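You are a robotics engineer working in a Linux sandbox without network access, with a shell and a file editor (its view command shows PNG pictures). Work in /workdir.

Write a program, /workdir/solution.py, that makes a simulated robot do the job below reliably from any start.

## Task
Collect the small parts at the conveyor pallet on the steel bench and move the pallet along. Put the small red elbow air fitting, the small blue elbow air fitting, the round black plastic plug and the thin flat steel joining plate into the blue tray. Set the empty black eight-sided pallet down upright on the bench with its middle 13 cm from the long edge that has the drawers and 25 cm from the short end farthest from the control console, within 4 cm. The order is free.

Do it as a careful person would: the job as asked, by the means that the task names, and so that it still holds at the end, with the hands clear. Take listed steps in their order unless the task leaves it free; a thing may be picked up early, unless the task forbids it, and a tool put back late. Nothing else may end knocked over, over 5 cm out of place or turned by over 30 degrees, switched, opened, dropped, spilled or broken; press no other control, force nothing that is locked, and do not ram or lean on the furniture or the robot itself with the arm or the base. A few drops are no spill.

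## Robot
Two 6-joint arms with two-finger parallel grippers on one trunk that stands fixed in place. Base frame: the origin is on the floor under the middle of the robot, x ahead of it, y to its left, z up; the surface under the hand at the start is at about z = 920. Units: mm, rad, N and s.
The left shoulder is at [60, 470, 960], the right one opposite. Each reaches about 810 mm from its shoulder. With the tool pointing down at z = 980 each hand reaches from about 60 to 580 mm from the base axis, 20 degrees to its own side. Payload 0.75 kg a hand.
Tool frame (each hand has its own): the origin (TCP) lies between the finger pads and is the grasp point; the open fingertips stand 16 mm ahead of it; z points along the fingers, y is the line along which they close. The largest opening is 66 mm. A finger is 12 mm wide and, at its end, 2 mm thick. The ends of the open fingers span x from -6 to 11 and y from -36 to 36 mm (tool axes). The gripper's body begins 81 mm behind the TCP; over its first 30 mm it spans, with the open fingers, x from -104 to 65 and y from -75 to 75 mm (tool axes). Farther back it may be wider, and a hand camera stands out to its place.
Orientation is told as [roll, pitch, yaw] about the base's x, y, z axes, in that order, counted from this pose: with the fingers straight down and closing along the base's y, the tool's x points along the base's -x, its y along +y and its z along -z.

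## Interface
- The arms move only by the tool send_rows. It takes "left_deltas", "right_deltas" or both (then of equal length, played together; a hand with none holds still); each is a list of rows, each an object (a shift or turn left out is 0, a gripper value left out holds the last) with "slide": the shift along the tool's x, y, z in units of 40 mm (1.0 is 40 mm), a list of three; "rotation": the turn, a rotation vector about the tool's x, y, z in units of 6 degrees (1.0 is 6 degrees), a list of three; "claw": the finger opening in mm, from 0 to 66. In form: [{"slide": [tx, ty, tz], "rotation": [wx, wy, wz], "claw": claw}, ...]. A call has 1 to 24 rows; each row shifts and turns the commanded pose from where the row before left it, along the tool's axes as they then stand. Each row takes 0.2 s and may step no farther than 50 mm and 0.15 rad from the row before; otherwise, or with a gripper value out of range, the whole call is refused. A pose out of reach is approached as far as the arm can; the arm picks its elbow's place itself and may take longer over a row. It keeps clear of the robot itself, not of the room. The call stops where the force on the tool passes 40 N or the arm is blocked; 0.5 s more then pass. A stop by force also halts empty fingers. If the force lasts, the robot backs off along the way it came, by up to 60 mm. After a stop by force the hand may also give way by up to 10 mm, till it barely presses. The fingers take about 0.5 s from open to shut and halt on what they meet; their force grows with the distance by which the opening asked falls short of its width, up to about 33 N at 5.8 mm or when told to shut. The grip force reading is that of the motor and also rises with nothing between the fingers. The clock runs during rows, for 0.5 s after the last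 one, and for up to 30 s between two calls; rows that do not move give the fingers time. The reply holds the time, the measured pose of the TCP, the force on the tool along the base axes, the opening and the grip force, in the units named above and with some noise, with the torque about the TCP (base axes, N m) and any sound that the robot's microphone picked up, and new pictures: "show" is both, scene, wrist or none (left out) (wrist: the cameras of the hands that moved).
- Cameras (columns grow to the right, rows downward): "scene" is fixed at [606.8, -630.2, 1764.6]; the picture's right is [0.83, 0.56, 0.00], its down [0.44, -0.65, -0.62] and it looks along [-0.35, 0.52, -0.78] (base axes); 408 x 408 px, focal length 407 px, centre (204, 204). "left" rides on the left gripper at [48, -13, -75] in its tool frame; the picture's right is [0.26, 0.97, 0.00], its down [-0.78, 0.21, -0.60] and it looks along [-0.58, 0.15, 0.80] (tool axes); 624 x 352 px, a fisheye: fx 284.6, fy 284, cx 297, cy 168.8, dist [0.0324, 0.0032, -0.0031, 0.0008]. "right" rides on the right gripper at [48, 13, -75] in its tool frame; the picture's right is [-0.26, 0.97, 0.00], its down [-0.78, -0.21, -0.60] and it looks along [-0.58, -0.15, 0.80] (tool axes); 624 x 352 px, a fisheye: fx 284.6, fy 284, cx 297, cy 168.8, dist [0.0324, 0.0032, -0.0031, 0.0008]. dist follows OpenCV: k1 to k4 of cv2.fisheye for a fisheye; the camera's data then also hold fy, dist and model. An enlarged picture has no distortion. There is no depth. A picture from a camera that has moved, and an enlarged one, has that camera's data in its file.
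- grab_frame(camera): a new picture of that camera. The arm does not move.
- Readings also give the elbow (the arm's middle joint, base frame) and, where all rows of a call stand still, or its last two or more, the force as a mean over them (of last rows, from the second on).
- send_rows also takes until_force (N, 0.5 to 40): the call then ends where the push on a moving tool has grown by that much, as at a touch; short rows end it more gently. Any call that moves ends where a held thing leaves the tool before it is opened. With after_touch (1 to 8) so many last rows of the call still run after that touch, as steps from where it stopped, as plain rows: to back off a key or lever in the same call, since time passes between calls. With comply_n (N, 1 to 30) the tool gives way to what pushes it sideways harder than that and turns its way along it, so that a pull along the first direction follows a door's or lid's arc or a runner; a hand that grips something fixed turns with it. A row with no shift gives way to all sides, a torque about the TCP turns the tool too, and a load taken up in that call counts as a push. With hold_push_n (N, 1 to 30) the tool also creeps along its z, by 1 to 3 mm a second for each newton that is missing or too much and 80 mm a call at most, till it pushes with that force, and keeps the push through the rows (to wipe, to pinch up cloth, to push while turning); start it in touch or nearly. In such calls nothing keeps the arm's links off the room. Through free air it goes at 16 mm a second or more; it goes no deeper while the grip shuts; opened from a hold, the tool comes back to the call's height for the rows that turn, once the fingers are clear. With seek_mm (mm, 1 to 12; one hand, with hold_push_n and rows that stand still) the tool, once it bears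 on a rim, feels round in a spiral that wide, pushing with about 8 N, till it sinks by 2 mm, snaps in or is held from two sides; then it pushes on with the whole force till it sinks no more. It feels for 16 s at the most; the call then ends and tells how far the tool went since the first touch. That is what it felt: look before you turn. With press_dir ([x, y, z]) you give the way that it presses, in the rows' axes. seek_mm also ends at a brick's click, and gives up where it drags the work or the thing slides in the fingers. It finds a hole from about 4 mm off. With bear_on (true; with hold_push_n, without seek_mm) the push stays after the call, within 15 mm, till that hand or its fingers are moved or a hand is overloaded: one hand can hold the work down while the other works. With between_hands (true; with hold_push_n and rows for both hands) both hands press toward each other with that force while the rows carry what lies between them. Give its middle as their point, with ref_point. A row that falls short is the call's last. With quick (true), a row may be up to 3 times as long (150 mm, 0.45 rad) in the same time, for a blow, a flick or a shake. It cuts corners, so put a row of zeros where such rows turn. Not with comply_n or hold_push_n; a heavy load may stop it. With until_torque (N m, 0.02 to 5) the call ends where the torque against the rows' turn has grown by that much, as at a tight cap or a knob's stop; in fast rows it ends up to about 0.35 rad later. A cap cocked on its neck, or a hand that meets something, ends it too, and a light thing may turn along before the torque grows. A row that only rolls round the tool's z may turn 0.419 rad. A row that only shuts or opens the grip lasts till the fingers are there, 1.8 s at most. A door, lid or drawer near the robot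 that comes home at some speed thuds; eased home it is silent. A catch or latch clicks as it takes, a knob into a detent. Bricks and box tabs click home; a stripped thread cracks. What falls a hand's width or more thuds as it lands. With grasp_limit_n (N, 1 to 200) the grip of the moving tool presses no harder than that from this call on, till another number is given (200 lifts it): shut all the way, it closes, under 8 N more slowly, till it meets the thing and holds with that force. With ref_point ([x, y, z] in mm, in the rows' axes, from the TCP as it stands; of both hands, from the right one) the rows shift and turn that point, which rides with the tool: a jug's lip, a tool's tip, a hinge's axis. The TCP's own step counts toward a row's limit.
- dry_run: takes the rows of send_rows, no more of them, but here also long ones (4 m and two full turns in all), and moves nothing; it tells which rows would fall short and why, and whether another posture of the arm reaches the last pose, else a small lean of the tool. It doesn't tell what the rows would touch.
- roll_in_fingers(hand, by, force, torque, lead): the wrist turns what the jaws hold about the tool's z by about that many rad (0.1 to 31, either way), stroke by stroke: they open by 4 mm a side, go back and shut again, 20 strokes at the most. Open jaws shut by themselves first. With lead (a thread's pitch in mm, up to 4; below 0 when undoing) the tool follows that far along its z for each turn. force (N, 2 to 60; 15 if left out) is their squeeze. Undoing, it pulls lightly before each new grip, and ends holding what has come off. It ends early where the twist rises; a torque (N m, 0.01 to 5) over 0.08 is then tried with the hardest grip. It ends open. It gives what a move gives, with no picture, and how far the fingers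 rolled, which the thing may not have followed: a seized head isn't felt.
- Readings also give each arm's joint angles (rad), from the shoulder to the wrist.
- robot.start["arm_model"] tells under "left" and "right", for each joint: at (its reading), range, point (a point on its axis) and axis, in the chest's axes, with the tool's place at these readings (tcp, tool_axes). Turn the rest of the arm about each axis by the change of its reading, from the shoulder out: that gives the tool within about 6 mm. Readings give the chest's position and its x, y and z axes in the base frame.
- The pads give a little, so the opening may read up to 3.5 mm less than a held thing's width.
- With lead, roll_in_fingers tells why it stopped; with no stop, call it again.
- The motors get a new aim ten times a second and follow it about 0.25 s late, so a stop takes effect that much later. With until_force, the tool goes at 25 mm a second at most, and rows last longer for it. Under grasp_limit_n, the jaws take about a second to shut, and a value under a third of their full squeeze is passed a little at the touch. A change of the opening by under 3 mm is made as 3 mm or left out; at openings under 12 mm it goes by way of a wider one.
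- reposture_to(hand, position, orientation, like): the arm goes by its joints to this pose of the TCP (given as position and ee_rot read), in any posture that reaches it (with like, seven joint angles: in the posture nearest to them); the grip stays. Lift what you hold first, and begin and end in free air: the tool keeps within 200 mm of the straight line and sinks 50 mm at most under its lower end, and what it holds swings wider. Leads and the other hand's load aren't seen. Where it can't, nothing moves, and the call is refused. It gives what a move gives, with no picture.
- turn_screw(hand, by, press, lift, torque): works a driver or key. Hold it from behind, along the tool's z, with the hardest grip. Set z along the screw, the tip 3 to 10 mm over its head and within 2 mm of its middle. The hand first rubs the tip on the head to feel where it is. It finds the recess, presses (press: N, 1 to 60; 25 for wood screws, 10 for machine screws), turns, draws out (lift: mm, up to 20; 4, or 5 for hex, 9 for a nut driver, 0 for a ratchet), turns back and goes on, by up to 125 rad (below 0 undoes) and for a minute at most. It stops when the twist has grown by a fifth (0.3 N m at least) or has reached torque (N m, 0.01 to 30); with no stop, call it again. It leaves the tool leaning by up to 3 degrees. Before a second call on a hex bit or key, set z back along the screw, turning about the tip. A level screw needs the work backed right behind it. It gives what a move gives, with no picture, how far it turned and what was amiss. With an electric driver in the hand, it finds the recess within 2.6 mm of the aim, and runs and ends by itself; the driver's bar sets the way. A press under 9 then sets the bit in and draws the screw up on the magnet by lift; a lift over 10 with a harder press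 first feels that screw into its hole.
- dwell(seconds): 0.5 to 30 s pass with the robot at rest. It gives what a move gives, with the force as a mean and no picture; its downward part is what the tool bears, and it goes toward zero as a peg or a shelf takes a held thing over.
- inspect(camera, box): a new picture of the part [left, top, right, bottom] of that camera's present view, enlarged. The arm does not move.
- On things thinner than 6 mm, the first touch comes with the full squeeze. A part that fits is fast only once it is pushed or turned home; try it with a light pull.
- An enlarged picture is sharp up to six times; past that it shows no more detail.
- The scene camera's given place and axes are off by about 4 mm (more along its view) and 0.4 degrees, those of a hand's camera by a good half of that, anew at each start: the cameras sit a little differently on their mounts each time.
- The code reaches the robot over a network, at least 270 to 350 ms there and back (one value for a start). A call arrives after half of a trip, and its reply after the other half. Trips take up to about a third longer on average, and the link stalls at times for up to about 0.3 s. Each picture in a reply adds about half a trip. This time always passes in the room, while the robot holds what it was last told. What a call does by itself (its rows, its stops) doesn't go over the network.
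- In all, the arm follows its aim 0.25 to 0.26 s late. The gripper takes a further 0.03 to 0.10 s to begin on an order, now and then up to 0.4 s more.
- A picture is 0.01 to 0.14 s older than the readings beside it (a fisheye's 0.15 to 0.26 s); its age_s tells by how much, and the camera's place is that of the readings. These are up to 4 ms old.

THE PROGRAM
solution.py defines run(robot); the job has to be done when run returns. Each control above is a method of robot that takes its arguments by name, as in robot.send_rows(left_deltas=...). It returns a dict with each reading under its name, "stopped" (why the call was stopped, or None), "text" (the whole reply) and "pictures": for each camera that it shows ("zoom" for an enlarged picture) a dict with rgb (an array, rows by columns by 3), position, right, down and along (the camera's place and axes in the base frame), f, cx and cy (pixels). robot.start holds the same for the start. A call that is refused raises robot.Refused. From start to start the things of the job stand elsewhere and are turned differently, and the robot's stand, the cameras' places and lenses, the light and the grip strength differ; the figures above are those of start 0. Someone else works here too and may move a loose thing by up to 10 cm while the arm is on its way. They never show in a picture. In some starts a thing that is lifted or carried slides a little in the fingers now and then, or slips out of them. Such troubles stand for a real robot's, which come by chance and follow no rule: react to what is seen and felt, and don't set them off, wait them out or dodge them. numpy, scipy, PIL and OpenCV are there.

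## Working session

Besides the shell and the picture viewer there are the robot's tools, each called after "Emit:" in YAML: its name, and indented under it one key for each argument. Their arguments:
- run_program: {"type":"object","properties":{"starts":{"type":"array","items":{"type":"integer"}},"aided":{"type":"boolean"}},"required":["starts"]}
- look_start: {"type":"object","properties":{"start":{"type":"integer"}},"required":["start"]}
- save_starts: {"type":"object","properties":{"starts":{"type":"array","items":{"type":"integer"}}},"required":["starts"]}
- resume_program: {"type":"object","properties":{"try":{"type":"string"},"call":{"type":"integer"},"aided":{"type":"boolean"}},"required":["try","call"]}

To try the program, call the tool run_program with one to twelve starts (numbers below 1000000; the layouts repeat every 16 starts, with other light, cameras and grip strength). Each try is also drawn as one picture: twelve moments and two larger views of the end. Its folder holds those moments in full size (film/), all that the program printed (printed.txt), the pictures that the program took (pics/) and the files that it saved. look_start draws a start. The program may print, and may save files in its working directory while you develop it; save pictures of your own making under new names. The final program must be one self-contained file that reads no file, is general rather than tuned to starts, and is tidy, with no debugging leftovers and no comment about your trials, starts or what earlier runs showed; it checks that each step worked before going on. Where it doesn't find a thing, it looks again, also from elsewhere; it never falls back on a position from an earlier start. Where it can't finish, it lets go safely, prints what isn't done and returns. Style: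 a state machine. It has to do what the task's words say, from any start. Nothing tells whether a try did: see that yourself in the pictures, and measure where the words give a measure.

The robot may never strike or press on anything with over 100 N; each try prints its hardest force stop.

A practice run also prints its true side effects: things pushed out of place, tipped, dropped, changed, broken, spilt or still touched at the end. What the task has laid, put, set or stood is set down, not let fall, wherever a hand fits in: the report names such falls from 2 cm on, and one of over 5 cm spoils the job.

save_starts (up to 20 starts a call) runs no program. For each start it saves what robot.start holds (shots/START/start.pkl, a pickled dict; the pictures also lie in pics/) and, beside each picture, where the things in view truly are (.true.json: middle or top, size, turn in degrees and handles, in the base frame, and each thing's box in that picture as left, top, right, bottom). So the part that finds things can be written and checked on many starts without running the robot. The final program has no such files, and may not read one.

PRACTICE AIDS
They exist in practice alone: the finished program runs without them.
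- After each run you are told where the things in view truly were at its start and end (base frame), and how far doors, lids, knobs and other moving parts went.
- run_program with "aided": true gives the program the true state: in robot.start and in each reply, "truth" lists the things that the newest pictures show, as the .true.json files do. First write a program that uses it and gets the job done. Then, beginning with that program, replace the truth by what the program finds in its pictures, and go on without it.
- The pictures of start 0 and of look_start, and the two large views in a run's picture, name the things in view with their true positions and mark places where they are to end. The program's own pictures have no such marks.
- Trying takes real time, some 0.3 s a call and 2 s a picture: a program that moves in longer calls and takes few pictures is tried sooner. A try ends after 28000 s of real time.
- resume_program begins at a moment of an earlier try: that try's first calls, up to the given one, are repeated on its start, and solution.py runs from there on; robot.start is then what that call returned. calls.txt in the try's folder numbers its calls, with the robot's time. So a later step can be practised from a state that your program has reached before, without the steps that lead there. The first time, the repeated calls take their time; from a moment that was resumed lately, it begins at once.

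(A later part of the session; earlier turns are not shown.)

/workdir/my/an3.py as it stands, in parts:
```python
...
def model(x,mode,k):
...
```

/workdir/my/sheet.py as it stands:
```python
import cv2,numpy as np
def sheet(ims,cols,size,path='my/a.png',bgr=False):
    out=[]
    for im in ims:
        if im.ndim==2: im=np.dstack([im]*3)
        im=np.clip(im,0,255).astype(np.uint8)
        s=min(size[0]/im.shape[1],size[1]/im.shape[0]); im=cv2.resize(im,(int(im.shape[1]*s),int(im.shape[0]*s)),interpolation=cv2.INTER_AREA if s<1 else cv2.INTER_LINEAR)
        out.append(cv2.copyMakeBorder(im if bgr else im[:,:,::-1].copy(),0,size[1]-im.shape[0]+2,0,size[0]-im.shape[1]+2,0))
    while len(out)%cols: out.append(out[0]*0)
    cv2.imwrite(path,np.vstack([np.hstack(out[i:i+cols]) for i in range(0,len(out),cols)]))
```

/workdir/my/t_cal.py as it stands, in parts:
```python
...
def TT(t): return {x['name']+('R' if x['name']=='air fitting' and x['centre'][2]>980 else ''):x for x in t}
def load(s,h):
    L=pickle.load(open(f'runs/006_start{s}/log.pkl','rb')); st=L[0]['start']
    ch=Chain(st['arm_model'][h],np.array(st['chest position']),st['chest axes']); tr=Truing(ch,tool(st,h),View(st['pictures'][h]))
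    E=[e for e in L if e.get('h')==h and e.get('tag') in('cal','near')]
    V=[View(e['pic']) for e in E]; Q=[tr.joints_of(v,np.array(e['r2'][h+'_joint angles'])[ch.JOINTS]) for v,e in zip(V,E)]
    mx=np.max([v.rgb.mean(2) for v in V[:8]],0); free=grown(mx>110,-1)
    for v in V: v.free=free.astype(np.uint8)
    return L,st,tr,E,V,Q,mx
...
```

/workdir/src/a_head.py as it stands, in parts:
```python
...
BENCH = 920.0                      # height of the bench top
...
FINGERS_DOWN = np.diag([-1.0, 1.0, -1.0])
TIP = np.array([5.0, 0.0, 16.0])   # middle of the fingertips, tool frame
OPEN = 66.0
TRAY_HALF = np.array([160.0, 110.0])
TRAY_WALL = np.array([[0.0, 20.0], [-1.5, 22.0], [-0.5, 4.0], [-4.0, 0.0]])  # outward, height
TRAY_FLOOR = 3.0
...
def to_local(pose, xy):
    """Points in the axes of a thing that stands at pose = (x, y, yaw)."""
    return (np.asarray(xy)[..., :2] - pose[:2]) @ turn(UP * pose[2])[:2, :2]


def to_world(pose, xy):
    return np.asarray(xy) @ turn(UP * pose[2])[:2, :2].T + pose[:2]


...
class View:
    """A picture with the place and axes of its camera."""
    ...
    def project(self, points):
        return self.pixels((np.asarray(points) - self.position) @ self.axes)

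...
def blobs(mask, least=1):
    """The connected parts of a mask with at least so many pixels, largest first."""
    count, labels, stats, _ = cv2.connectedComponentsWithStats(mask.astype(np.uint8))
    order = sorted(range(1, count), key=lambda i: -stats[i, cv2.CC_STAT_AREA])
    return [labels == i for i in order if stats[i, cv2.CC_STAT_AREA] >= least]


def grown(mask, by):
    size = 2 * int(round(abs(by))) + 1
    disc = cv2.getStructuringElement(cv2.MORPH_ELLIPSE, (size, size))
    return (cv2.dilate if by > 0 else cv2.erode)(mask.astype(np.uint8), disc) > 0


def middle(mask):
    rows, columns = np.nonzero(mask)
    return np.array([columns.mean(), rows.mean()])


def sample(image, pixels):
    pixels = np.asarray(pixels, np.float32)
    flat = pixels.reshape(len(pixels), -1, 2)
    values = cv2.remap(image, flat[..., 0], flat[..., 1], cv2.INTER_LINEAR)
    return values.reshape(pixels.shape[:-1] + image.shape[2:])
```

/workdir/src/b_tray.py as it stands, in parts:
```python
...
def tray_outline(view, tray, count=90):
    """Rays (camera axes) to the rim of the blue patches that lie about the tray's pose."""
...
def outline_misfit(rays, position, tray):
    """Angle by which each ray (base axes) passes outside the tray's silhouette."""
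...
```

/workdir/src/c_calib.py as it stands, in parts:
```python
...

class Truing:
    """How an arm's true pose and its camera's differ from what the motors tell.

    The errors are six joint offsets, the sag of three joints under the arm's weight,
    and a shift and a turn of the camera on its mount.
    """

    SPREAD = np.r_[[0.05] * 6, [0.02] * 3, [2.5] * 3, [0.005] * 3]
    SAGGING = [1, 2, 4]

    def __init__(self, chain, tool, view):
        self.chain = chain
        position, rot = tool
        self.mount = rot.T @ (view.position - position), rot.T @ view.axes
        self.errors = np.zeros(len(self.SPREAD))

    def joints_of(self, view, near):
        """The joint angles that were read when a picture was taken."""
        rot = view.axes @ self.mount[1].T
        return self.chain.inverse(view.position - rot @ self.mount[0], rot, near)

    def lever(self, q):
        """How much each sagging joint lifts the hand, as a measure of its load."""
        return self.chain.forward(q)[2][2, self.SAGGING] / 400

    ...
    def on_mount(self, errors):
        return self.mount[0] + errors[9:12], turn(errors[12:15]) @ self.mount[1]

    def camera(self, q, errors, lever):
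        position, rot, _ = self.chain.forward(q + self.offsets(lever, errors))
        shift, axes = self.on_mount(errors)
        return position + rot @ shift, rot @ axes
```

View /workdir/my/a.png

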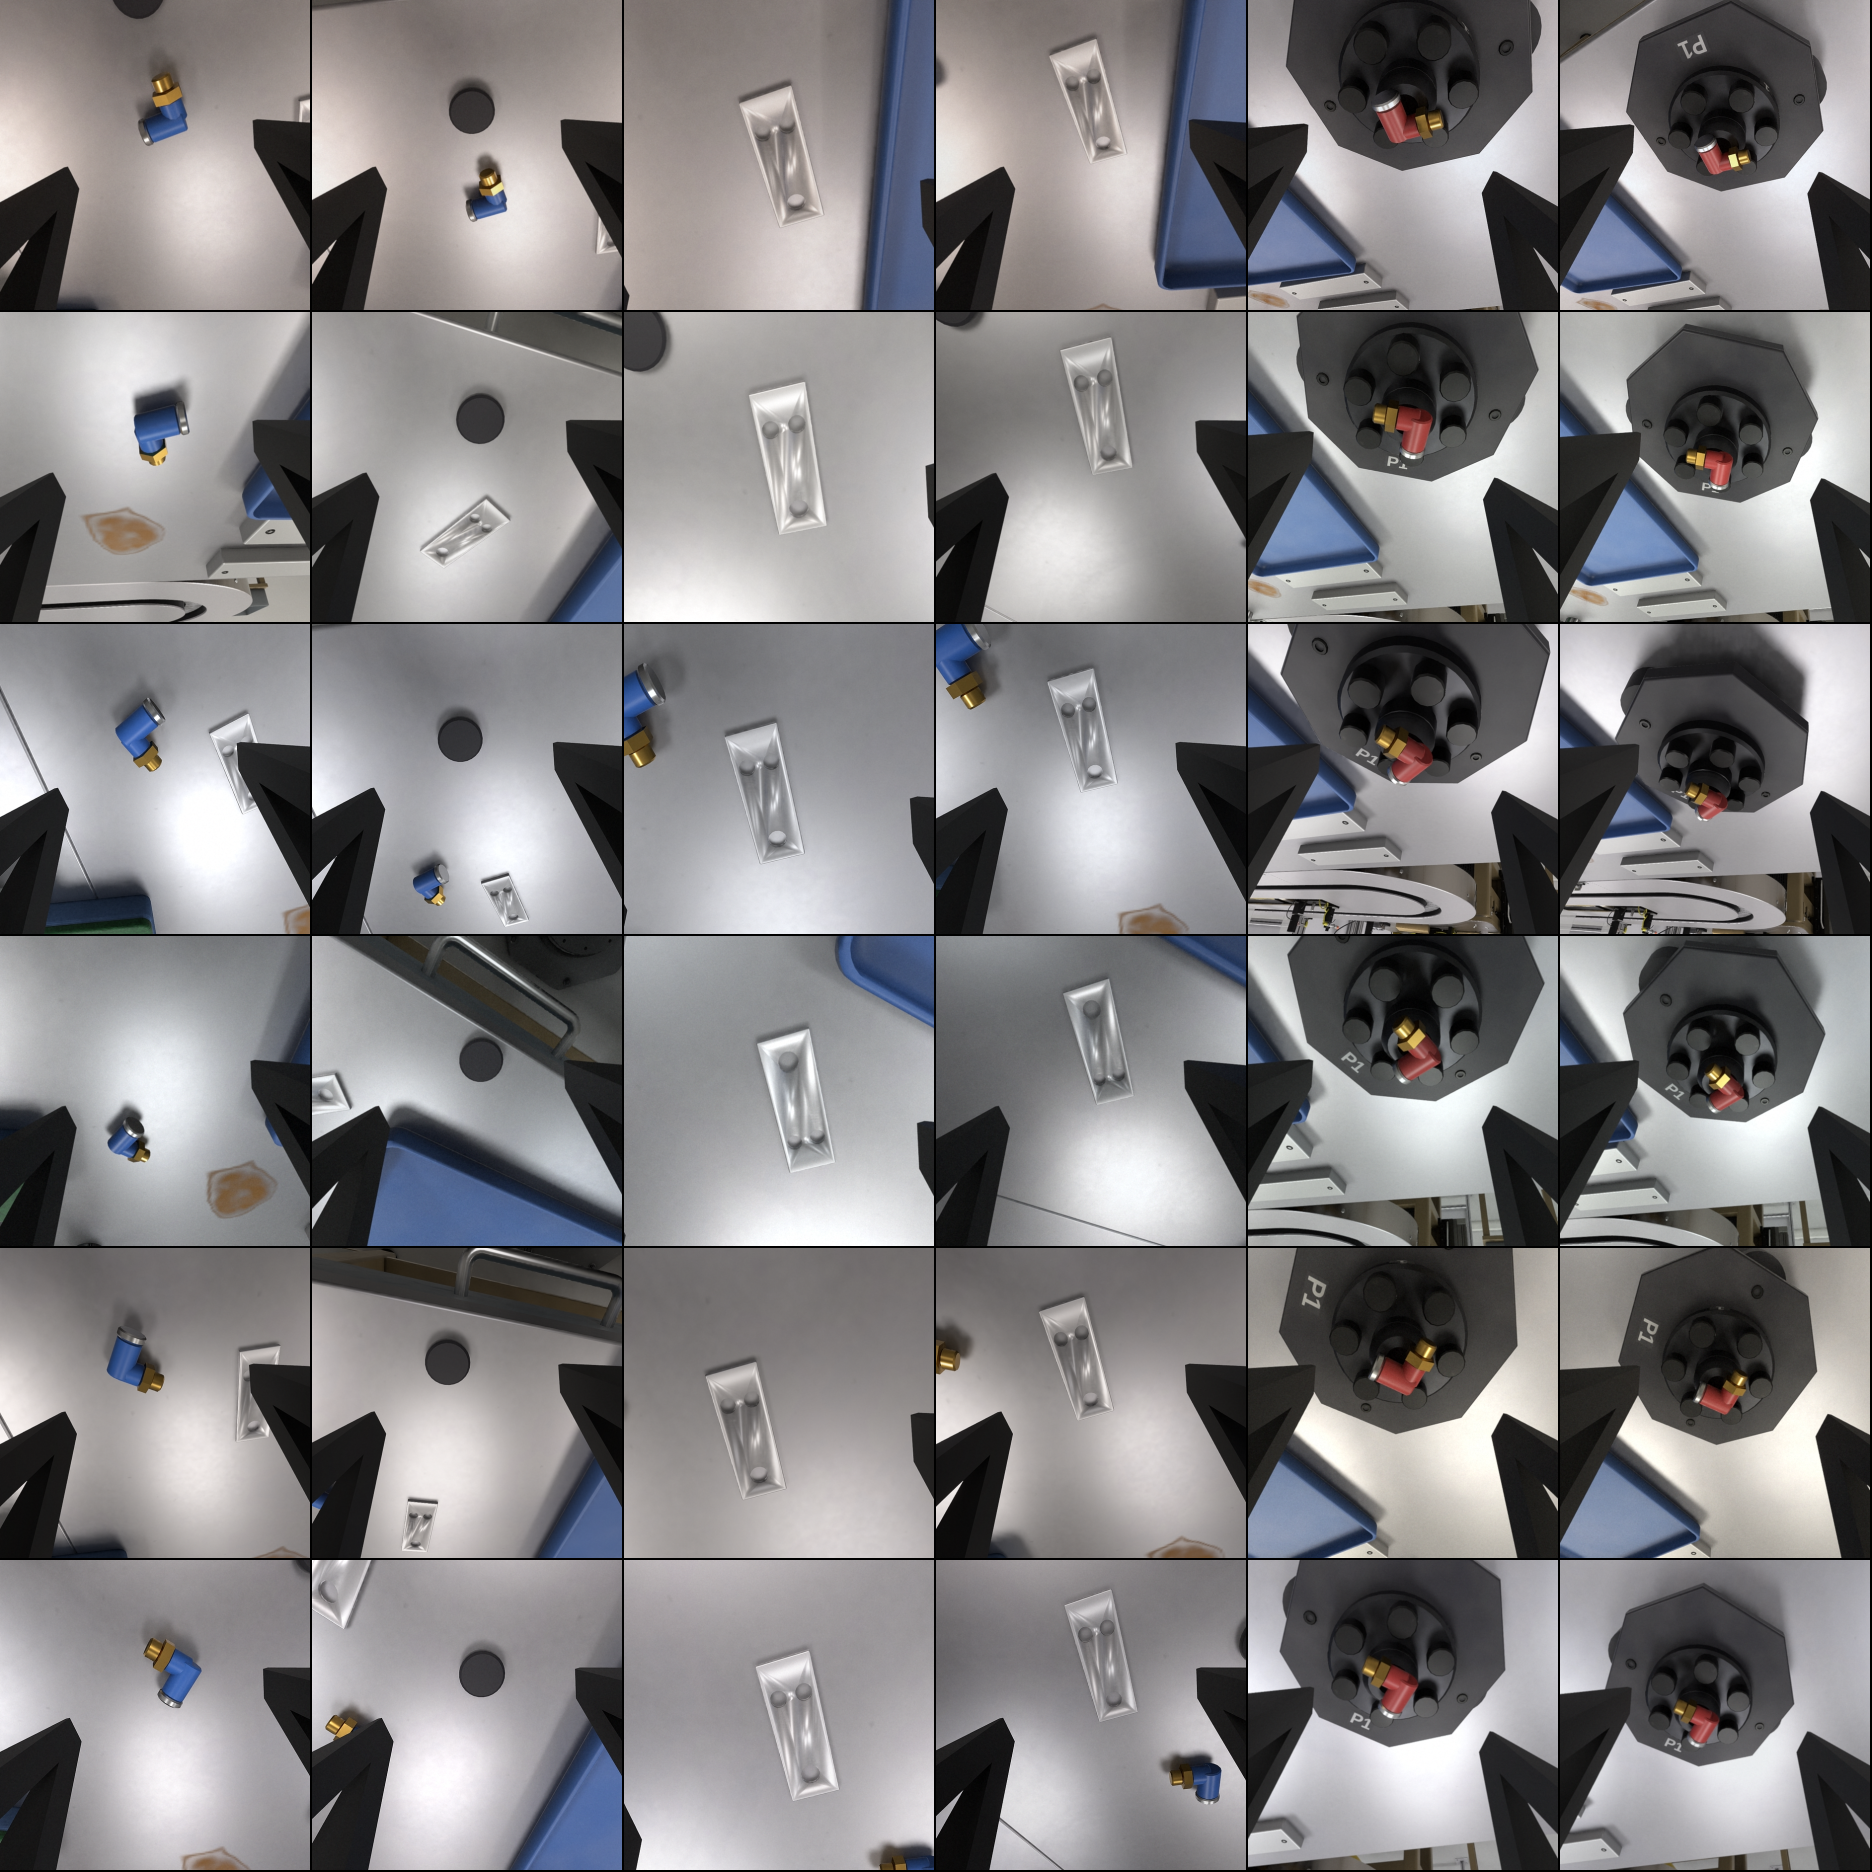

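```bash
cd /workdir; python3 - <<'E'
s=open('src/a_head.py').read()
s=s.replace("TIP = np.array([5.0, 0.0, 16.0])","TIP = np.array([4.0, 0.0, 16.0])")
s=s.replace("TRAY_WALL = np.array([[0.0, 20.0], [-1.5, 22.0], [-0.5, 4.0], [-4.0, 0.0]])","TRAY_WALL = np.array([[0.0, 19.0], [-1.5, 21.0], [-0.3, 3.0], [-2.5, 0.5]])")
s+='''

class Plan:
    """A view from straight above of a square at some height over the bench."""

    def __init__(self, view, centre, half, height, step):
        self.view, self.height, self.step = view, height, step
        self.corner = np.asarray(centre[:2], float) - half
        side = np.arange(0, 2 * half, step)
        self.xy = np.stack(np.meshgrid(side, side), axis=-1) + self.corner
        pixels = view.project(np.dstack([self.xy, np.full(self.xy.shape[:2], BENCH + height)]))
        self.rgb = sample(view.rgb, pixels)
        self.seen = grown(sample(view.free.astype(np.float32), pixels) > 0.99, -2)

    def smooth(self, image, millimetres):
        return cv2.GaussianBlur(image.astype(np.float32), (0, 0), millimetres / self.step)

    def values(self, image, xy):
        return sample(image, (xy - self.corner) / self.step)

    def offsets(self, model, xy, yaw):
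        """Where a thing's points (own axes, height over the bench) show, from its middle."""
        points = np.c_[to_world(np.r_[xy, yaw], model[:, :2]), BENCH + model[:, 2]]
        eye = self.view.position
        reach = (BENCH + self.height - eye[2]) / (points[:, 2:] - eye[2])
        return (eye + (points - eye) * reach)[:, :2] - xy
'''
open('src/a_head.py','w').write(s)
s=open('src/c_calib.py').read()
s+='''
    def fit(self, sightings, tips, tray):
        """Fits the errors to the tray's outlines (joints, rays) and the fingertips' rays.

        Gives the tray's pose and the share of each outline that agrees with the fit.
        """
        prior = np.r_[self.USUAL, tray]
        spread = np.r_[self.SPREAD, 6.0, 6.0, 0.015]
        levers = [self.lever(q) for q, _ in sightings]

        def outlines(x):
            cameras = [self.camera(q, x, lever) for (q, _), lever in zip(sightings, levers)]
            return [(outline_misfit(rays @ axes.T, position, x[-3:]) + x[15]) / PIXEL
                    for (_, rays), (position, axes) in zip(sightings, cameras)]

        def misfit(x, scale):
            edges = np.concatenate(outlines(x))
            shift, axes = self.on_mount(x)
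            corners = (TIP_CORNERS - shift) @ axes
            corners /= np.linalg.norm(corners, axis=1, keepdims=True)
            return np.r_[0.4 * np.sign(edges) * np.sqrt(np.log1p((edges / scale) ** 2)),
                         (corners - tips).ravel() / PIXEL, (x - prior) / spread]

        x = prior.copy()
        for scale in (30, 10, 3, 1):
            x = least_squares(misfit, x, args=(scale,), x_scale=spread, max_nfev=25).x
        self.errors = x[:-3]
        return x[-3:], [np.mean(np.abs(edges) < 2) if len(edges) else 0 for edges in outlines(x)]

    def fingertips(self, view):
        """Rays (camera axes) to the four corners of the open fingertips, or None."""
        shift, axes = self.mount
        step = 0.2
        x, y = np.meshgrid(np.arange(-12, 20, step), np.arange(-48, 48, step))
        points = np.dstack([x, y, np.full(x.shape, TIP[2])])
        shade = cv2.GaussianBlur(sample(view.rgb.max(axis=2), view.pixels((points - shift) @ axes)), (0, 0), 1)
        corners = []
        for corner in TIP_CORNERS:
            inward = -np.sign(corner[1])
            own = y * inward < -20
            finger = np.median(shade[own & (y * inward < -43) & (np.abs(x) < 3)])
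            behind = np.percentile(shade[own & (y * inward > -26)], 5)
            if behind < 1.5 * finger + 10:
                return None
            dark = grown(grown(own & (shade < (finger + behind) / 2), -3), 3)
            found = blobs(dark, 1000)
            if not found:
                return None
            reach = y * inward + x * (0.5 if corner[0] > TIP[0] else -0.25)
            edge = points[found[0]][np.argsort(reach[found[0]])[-3:]].mean(axis=0)
            corners.append((edge - shift) @ axes)
        return corners / np.linalg.norm(corners, axis=1, keepdims=True)
'''
s=s.replace("""    and a shift and a turn of the camera on its mount.
""","""    a shift and a turn of the camera on its mount, and how far glare eats into an outline.
""")
s=s.replace("    SPREAD = np.r_[[0.05] * 6, [0.02] * 3, [2.5] * 3, [0.005] * 3]\n","    SPREAD = np.r_[[0.05] * 6, [0.015] * 3, [2.5] * 3, [0.004] * 3, 0.002]\n    USUAL = np.r_[[0.0] * 15, 0.004]\n").replace("np.zeros(len(self.SPREAD))","self.USUAL.copy()")
s=s.replace("\nclass Truing","\nPIXEL = 1 / 284     # about the angle of one pixel of a hand's camera\nTIP_CORNERS = np.array([TIP + [x, y, 0] for y in (-OPEN / 2, OPEN / 2) for x in (-5, 5)])\n\n\nclass Truing")
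open('src/c_calib.py','w').write(s)
E
cat > my/data.py <<'E'
exec(open('my/t_cal.py').read().split("if __name__")[0])
def prepare(s,h,n=8):
    L,st,tr,E,V,Q,mx=load(s,h); T=TT(st['truth']); tt=np.r_[T['hub tray']['centre'][:2],np.radians(T['hub tray']['yaw'])]
    fv=View([e for e in L if e.get('tag')=='fingers' and e['cam']==h][0]['pic']); tips=tr.fingertips(fv)
    if tips is None: print('no tips'); return None
    tray,sh=tr.fit([(q,tray_outline(v,tt)) for q,v in list(zip(Q,V))[:n]],tips,tt)
    c=(TIP_CORNERS-tr.on_mount(tr.errors)[0])@tr.on_mount(tr.errors)[1]; c/=np.linalg.norm(c,axis=1,keepdims=True)
    print(s,h,'tray',(tray-tt)*[1,1,57],'share',np.round(sh,2).min(),'sag',tr.errors[6:9]*1000,'cam',tr.errors[9:12],tr.errors[12:16]*1000,'tipres',((c-tips)*284)[:,:2].ravel())
    out=[]
    for i,e in enumerate(L):
        if e.get('tag','')[:2]=='z ' and e['cam']==h:
            v=View(e['pic']); q=tr.joints_of(v,np.array(L[i-1]['r2'][h+'_joint angles'])[tr.chain.JOINTS]); v.position,v.axes=tr.camera(q,tr.errors,tr.lever(q))
            yy,xx=np.mgrid[:624,:624]; u=V[0].pixels(v.rays(np.dstack([xx,yy]))); u[...,1]=np.clip(u[...,1],0,351); v.free=(sample(grown(V[0].free,-2).astype(np.float32),u)>0.5).astype(np.uint8)
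            t=TT(e['T'])[e['tag'][2:]]; P=np.r_[t['centre'][:2],np.radians(t['yaw'])]
            P2=np.r_[to_world(tray,to_local(tt,P[:2])),P[2]+tray[2]-tt[2]]
            out.append(dict(s=s,name=e['tag'][2:],view=v,pose=P2))
    return out
if __name__=='__main__':
    A=[]
    for s in (17,22,24,30,36,43):
        for h in ('right','left'): A+=prepare(s,h) or []
    for a in A: a['view']=a['view'].__dict__
    pickle.dump(A,open('my/near.pkl','wb'))
E
python3 my/data.py
cat > my/t_rect.py <<'E'
exec(open('my/t_cal.py').read().split("if __name__")[0])
A=pickle.load(open('my/near.pkl','rb')); ims=[]
for name,hh,half in (('air fitting',7.3,25),('air fittingR',71.3,25),('plastic plug',6,25),('joining plate',3,40),('conveyor pallet',52,50)):
    B=[a for a in A if a['name']==name]; B=B[1::2] if len(B)>6 else B
    for a in B:
        v=View.__new__(View); v.__dict__=a['view']; g=np.arange(-half,half,half/150); x,y=np.meshgrid(g,-g)
        xy=to_world(a['pose'],np.dstack([x,y])); im=sample(v.rgb,v.project(np.dstack([xy,x*0+BENCH+hh])))
        if half==50: im=255*(im/255)**0.6
        for k in range(-40,41,10):
            u=int(150+k*150/half); im[u:u+1,::4]=(0,255,0); im[::4,u:u+1]=(0,255,0)
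        ims.append(im)
sheet(ims,6,(300,300))
E
python3 my/t_rect.py
```

```text
17 right tray [ 2.2 -0.5  0.3] share 0.53 sag [-5.   5.3  7.7] cam [ 0.5 -0.4  1.5] [ 1.9 -2.  -1.   4.5] tipres [ 0.8  1.5 -0.3 -1.1 -0.1  0.4 -0.2 -0.9]
no tips
22 right tray [-6.2 -3.5 -0.3] share 0.96 sag [-7.5  2.7  4.8] cam [-5.1 -1.7  6. ] [-1.9 -1.1  0.7  4.1] tipres [ 0.6  0.1 -0.2 -0.7 -0.   1.3 -0.8 -0.8]
no tips
24 right tray [-1.6  0.2 -0.2] share 0.93 sag [-3.  -3.6  3.2] cam [ 0.7  1.5 -2.2] [ 5.1 -3.6 -1.1  2.3] tipres [ 0.3  1.6 -0.3 -1.2  0.6  0.5 -0.1 -0.8]
no tips
30 right tray [-6.  -1.8 -0.5] share 0.82 sag [-3.2 -0.4  6.1] cam [ 1.6 -1.6  1.9] [-0.8 -1.2 -3.3  4.2] tipres [ 0.3  1.7 -0.3 -0.4 -0.2 -0.3 -0.3 -1.3]
30 left tray [ 5.4 -3.5 -0.5] share 0.92 sag [-9.6 -0.2  7.7] cam [ 2.7  1.4 -0.4] [4.3 0.8 1.3 5.1] tipres [ 0.2  0.2  0.2 -0.8 -0.6  1.7  0.6 -1. ]
36 right tray [ 1.4  4.6 -0.3] share 0.76 sag [-5.1 -2.5  8.3] cam [-0.5 -0.7 -0.1] [-1.  -2.1 -0.   2.8] tipres [ 0.2  1.  -0.5 -0.9 -0.1  0.7 -0.3 -0.7]
no tips
43 right tray [-5.7 -1.7 -0.5] share 0.9 sag [-7.5 -0.6  7.2] cam [-3.5 -5.   2.4] [-1.2 -0.2  0.3  3.8] tipres [ 0.5  1.2 -0.4 -1.  -0.1  0.9 -0.8 -0.7]
no tips
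```

View /workdir/my/a.png

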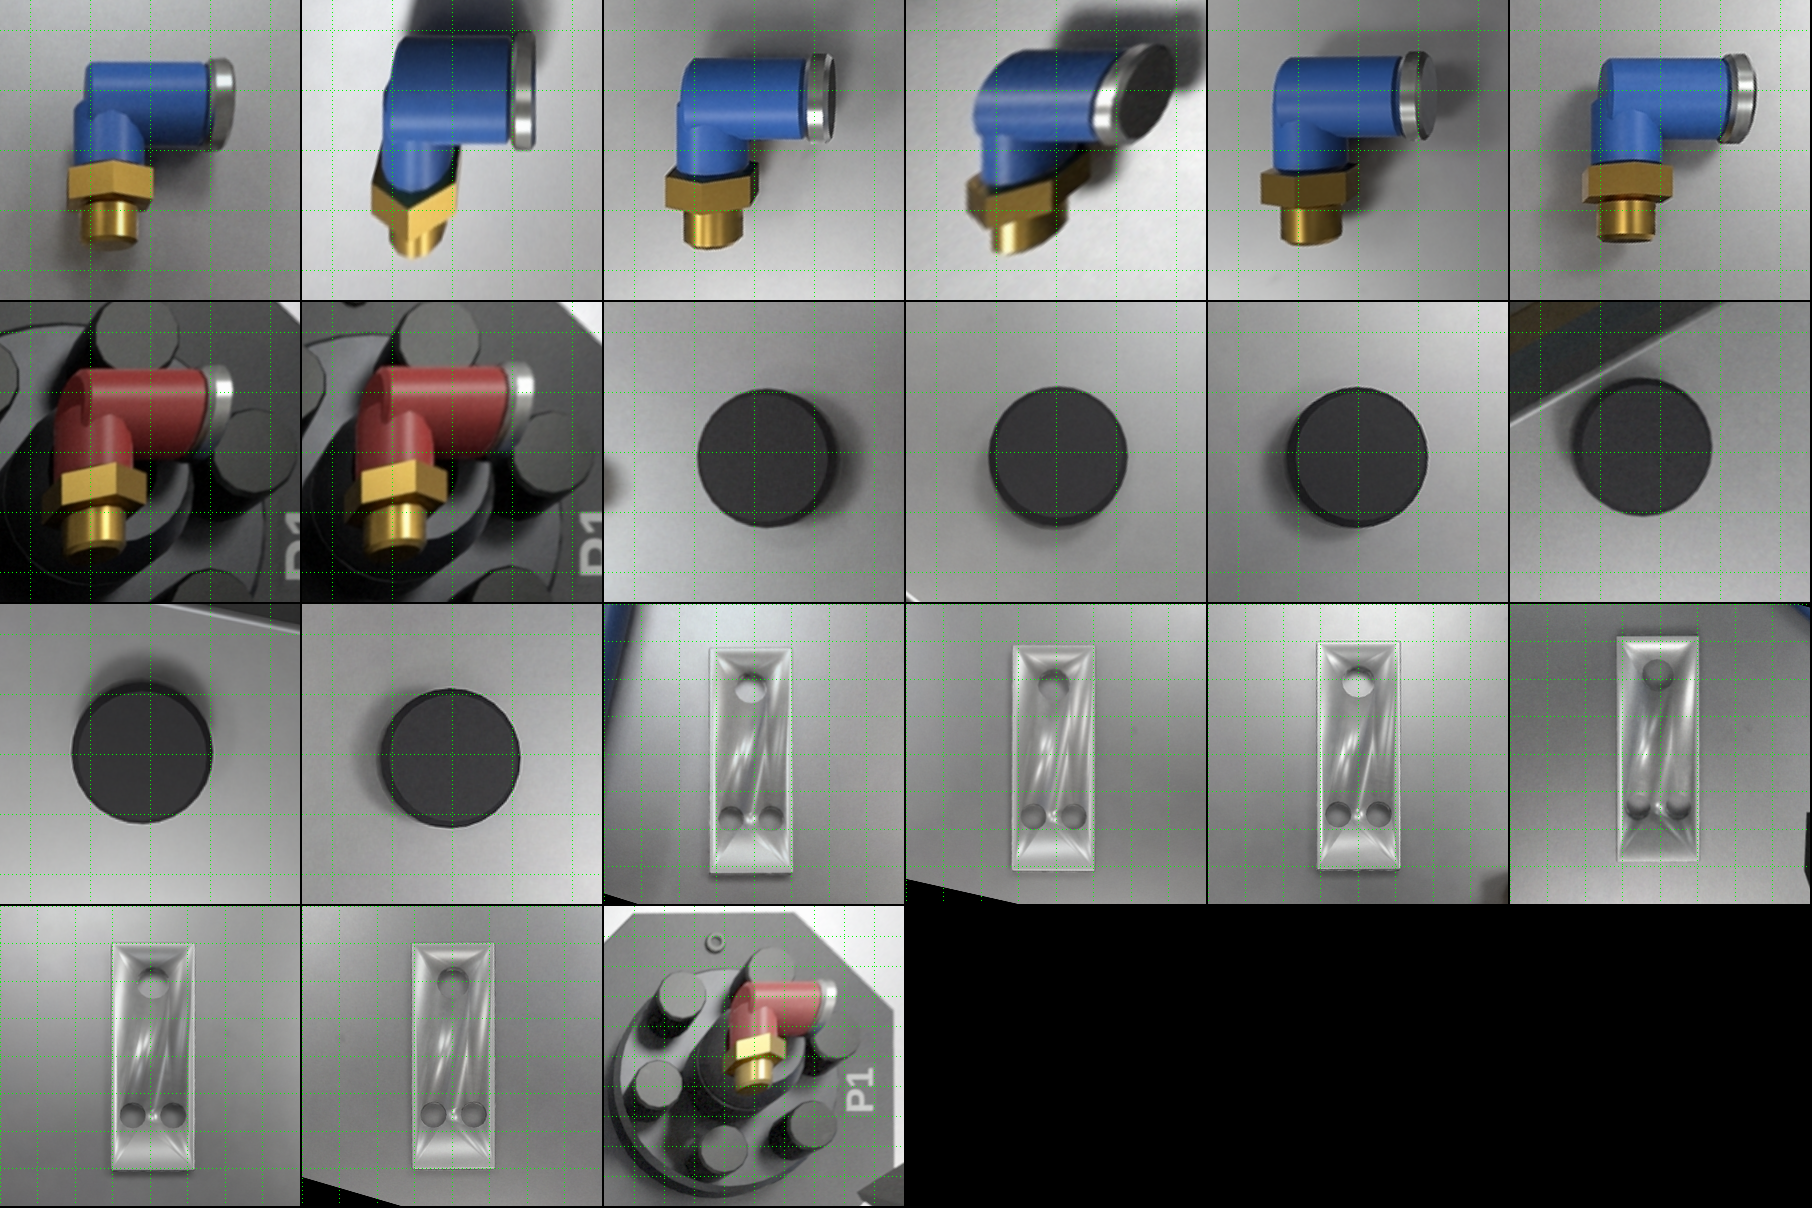

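```bash
cd /workdir; ls; ls src my runs; wc -l src/*.py my/*.py; cat src/a_head.py
```

```text
my
pics
runs
shots
solution.py
src
start0
my:
a.png
all_left.png
all_right.png
all_scene.png
an1.py
an2.py
an3.py
an4.py
an5.py
an6.py
b.png
base.py
data.py
geo.py
kin.py
near.pkl
sheet.py
t_cal.py
t_cal2.py
t_fing.py
t_rect.py

runs:
002_start1
003_start0
004_start13
004_start3
005_start11
005_start13
005_start5
006_start17
006_start22
006_start24
006_start30
006_start36
006_start43

src:
a_head.py
b_tray.py
c_calib.py
  212 src/a_head.py
   57 src/b_tray.py
  102 src/c_calib.py
   10 my/an1.py
   11 my/an2.py
   52 my/an3.py
   19 my/an4.py
   20 my/an5.py
   15 my/an6.py
   33 my/base.py
   23 my/data.py
   10 my/geo.py
   23 my/kin.py
   10 my/sheet.py
   41 my/t_cal.py
   40 my/t_cal2.py
   14 my/t_fing.py
   12 my/t_rect.py
  704 total
"""Collects four small parts into the blue tray and moves the pallet along the bench.

Each arm first learns its true pose by looking at the tray from several sides. Every
thing is then found with the scene camera, measured with the hand's camera just before
it is gripped, carried low, set down and checked. Units: mm, rad, N; base frame.
"""
import cv2
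import numpy as np
from scipy.optimize import least_squares
from scipy.spatial.transform import Rotation

BENCH = 920.0                      # height of the bench top
UP = np.array([0.0, 0.0, 1.0])
FINGERS_DOWN = np.diag([-1.0, 1.0, -1.0])
TIP = np.array([4.0, 0.0, 16.0])   # middle of the fingertips, tool frame
OPEN = 66.0

TRAY_HALF = np.array([160.0, 110.0])
TRAY_WALL = np.array([[0.0, 19.0], [-1.5, 21.0], [-0.3, 3.0], [-2.5, 0.5]])  # outward, height
TRAY_FLOOR = 3.0


# ---------------------------------------------------------------- geometry

def turn(vector):
    """Rotation matrix of a rotation vector."""
    return cv2.Rodrigues(np.asarray(vector, float))[0]


def turn_between(first, second):
    """Rotation vector (base axes) that takes one orientation to another."""
    return Rotation.from_matrix(second @ first.T).as_rotvec()


def heading(angle):
    return np.array([np.cos(angle), np.sin(angle)])


def bearing(vector):
    return np.arctan2(vector[1], vector[0])


def wrap(angle, period=2 * np.pi):
    return (angle + period / 2) % period - period / 2


def at(xy, height):
    """The point at this height above the bench."""
    return np.array([xy[0], xy[1], BENCH + height])


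def to_local(pose, xy):
    """Points in the axes of a thing that stands at pose = (x, y, yaw)."""
    return (np.asarray(xy)[..., :2] - pose[:2]) @ turn(UP * pose[2])[:2, :2]


def to_world(pose, xy):
    return np.asarray(xy) @ turn(UP * pose[2])[:2, :2].T + pose[:2]


class Chain:
    """Kinematics of one arm, from the model that the robot gives."""

    JOINTS = [0, 1, 3, 4, 5, 6]

    def __init__(self, model, chest, chest_axes):
        axes = np.array(chest_axes).T
        self.zero = np.array(model['at'])[self.JOINTS]
        self.limits = np.array(model['range'])[self.JOINTS]
        self.points = np.array(model['point'])[self.JOINTS] @ axes.T + chest
        self.axes = np.array(model['axis'])[self.JOINTS] @ axes.T
        self.axes /= np.linalg.norm(self.axes, axis=1, keepdims=True)
        self.tcp = axes @ model['tcp'] + chest
        self.tool = Rotation.from_matrix(axes @ np.array(model['tool_axes']).T).as_matrix()

    def forward(self, q):
        """Position, orientation and Jacobian of the tool."""
        rot, shift, axes, points = np.eye(3), np.zeros(3), [], []
        for axis, point, angle in zip(self.axes, self.points, q - self.zero):
            axes.append(rot @ axis)
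            points.append(rot @ point + shift)
            rot = rot @ turn(axis * angle)
            shift = points[-1] - rot @ point
        position = rot @ self.tcp + shift
        axes = np.array(axes)
        return position, rot @ self.tool, np.vstack([np.cross(axes, position - points).T, axes.T])

    def inverse(self, position, rot, q):
        """Joint angles near q that reach the pose, or None."""
        q = np.array(q, float)
        for _ in range(30):
            here, now, jacobian = self.forward(q)
            error = np.r_[position - here, turn_between(now, rot)]
            if np.abs(error * [1, 1, 1, 300, 300, 300]).max() < 0.01:
                return q
            step = np.linalg.lstsq(jacobian, error, rcond=None)[0]
            q += step / max(1.0, np.abs(step).max() / 0.4)
        return None


# ---------------------------------------------------------------- pictures

class View:
    """A picture with the place and axes of its camera."""

    def __init__(self, picture):
        self.lens = picture
        self.position = np.array(picture['position'], float)
        axes = np.array([picture['right'], picture['down'], picture['along']], float).T
        self.axes = Rotation.from_matrix(axes).as_matrix()
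        self.fisheye = picture.get('model') == 'fisheye'
        self.focal = np.array([picture['f'], picture.get('fy', picture['f'])], float)
        self.centre = np.array([picture['cx'], picture['cy']], float) - 0.5
        self.rgb = balanced(picture['rgb'])
        self.free = np.ones(self.rgb.shape[:2], np.uint8)  # 0 where the fingers hide the view

    def bend(self, angle):
        k = self.lens['dist']
        return angle * np.polyval([k[3], k[2], k[1], k[0], 1.0], angle * angle)

    def pixels(self, rays):
        """Pixels of directions given in the camera's axes."""
        if self.fisheye:
            side = np.hypot(rays[..., 0], rays[..., 1]) + 1e-9
            scale = self.bend(np.minimum(np.arctan2(side, rays[..., 2]), 1.6)) / side
        else:
            scale = 1.0 / np.maximum(rays[..., 2], 1e-3)
        return rays[..., :2] * scale[..., None] * self.focal + self.centre

    def project(self, points):
        return self.pixels((np.asarray(points) - self.position) @ self.axes)

    def rays(self, pixels):
        """Unit directions, in the camera's axes, of pixels."""
        flat = (np.asarray(pixels, float) - self.centre) / self.focal
        radius = np.linalg.norm(flat, axis=-1, keepdims=True) + 1e-9
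        if self.fisheye:
            angle = radius.copy()
            for _ in range(6):
                angle *= radius / self.bend(angle)
        else:
            angle = np.arctan(radius)
        return np.concatenate([flat / radius * np.sin(angle), np.cos(angle)], axis=-1)

    def ground(self, pixels, height):
        """Where the pixels' rays meet the level plane at this height above the bench."""
        rays = self.rays(pixels) @ self.axes.T
        reach = (BENCH + height - self.position[2]) / np.minimum(rays[..., 2:], -1e-3)
        return (self.position + rays * reach)[..., :2]


def balanced(rgb):
    """The picture as floats, with the camera's colour cast taken out."""
    rgb = np.asarray(rgb, np.float32)
    sample = rgb[::3, ::3].reshape(-1, 3)
    high, low = sample.max(axis=1), sample.min(axis=1)
    grey = sample[(low > 70) & (high < 250) & (high - low < 0.2 * high)]
    if len(grey) < 200:
        return rgb
    cast = np.median(grey / grey.mean(axis=1, keepdims=True), axis=0)
    return np.minimum(rgb / cast, 255.0 / cast.max()).astype(np.float32)


def blobs(mask, least=1):
    """The connected parts of a mask with at least so many pixels, largest first."""
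    count, labels, stats, _ = cv2.connectedComponentsWithStats(mask.astype(np.uint8))
    order = sorted(range(1, count), key=lambda i: -stats[i, cv2.CC_STAT_AREA])
    return [labels == i for i in order if stats[i, cv2.CC_STAT_AREA] >= least]


def grown(mask, by):
    size = 2 * int(round(abs(by))) + 1
    disc = cv2.getStructuringElement(cv2.MORPH_ELLIPSE, (size, size))
    return (cv2.dilate if by > 0 else cv2.erode)(mask.astype(np.uint8), disc) > 0


def middle(mask):
    return np.array([columns.mean(), rows.mean()])


def sample(image, pixels):
    pixels = np.asarray(pixels, np.float32)
    flat = pixels.reshape(len(pixels), -1, 2)
    values = cv2.remap(image, flat[..., 0], flat[..., 1], cv2.INTER_LINEAR)
    return values.reshape(pixels.shape[:-1] + image.shape[2:])


class Plan:
    """A view from straight above of a square at some height over the bench."""

    def __init__(self, view, centre, half, height, step):
        self.view, self.height, self.step = view, height, step
        self.corner = np.asarray(centre[:2], float) - half
        side = np.arange(0, 2 * half, step)
        self.xy = np.stack(np.meshgrid(side, side), axis=-1) + self.corner
        pixels = view.project(np.dstack([self.xy, np.full(self.xy.shape[:2], BENCH + height)]))
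        self.rgb = sample(view.rgb, pixels)
        self.seen = grown(sample(view.free.astype(np.float32), pixels) > 0.99, -2)

    def smooth(self, image, millimetres):
        return cv2.GaussianBlur(image.astype(np.float32), (0, 0), millimetres / self.step)

    def values(self, image, xy):
        return sample(image, (xy - self.corner) / self.step)

    def offsets(self, model, xy, yaw):
        """Where a thing's points (own axes, height over the bench) show, from its middle."""
        points = np.c_[to_world(np.r_[xy, yaw], model[:, :2]), BENCH + model[:, 2]]
        eye = self.view.position
        reach = (BENCH + self.height - eye[2]) / (points[:, 2:] - eye[2])
        return (eye + (points - eye) * reach)[:, :2] - xy
```

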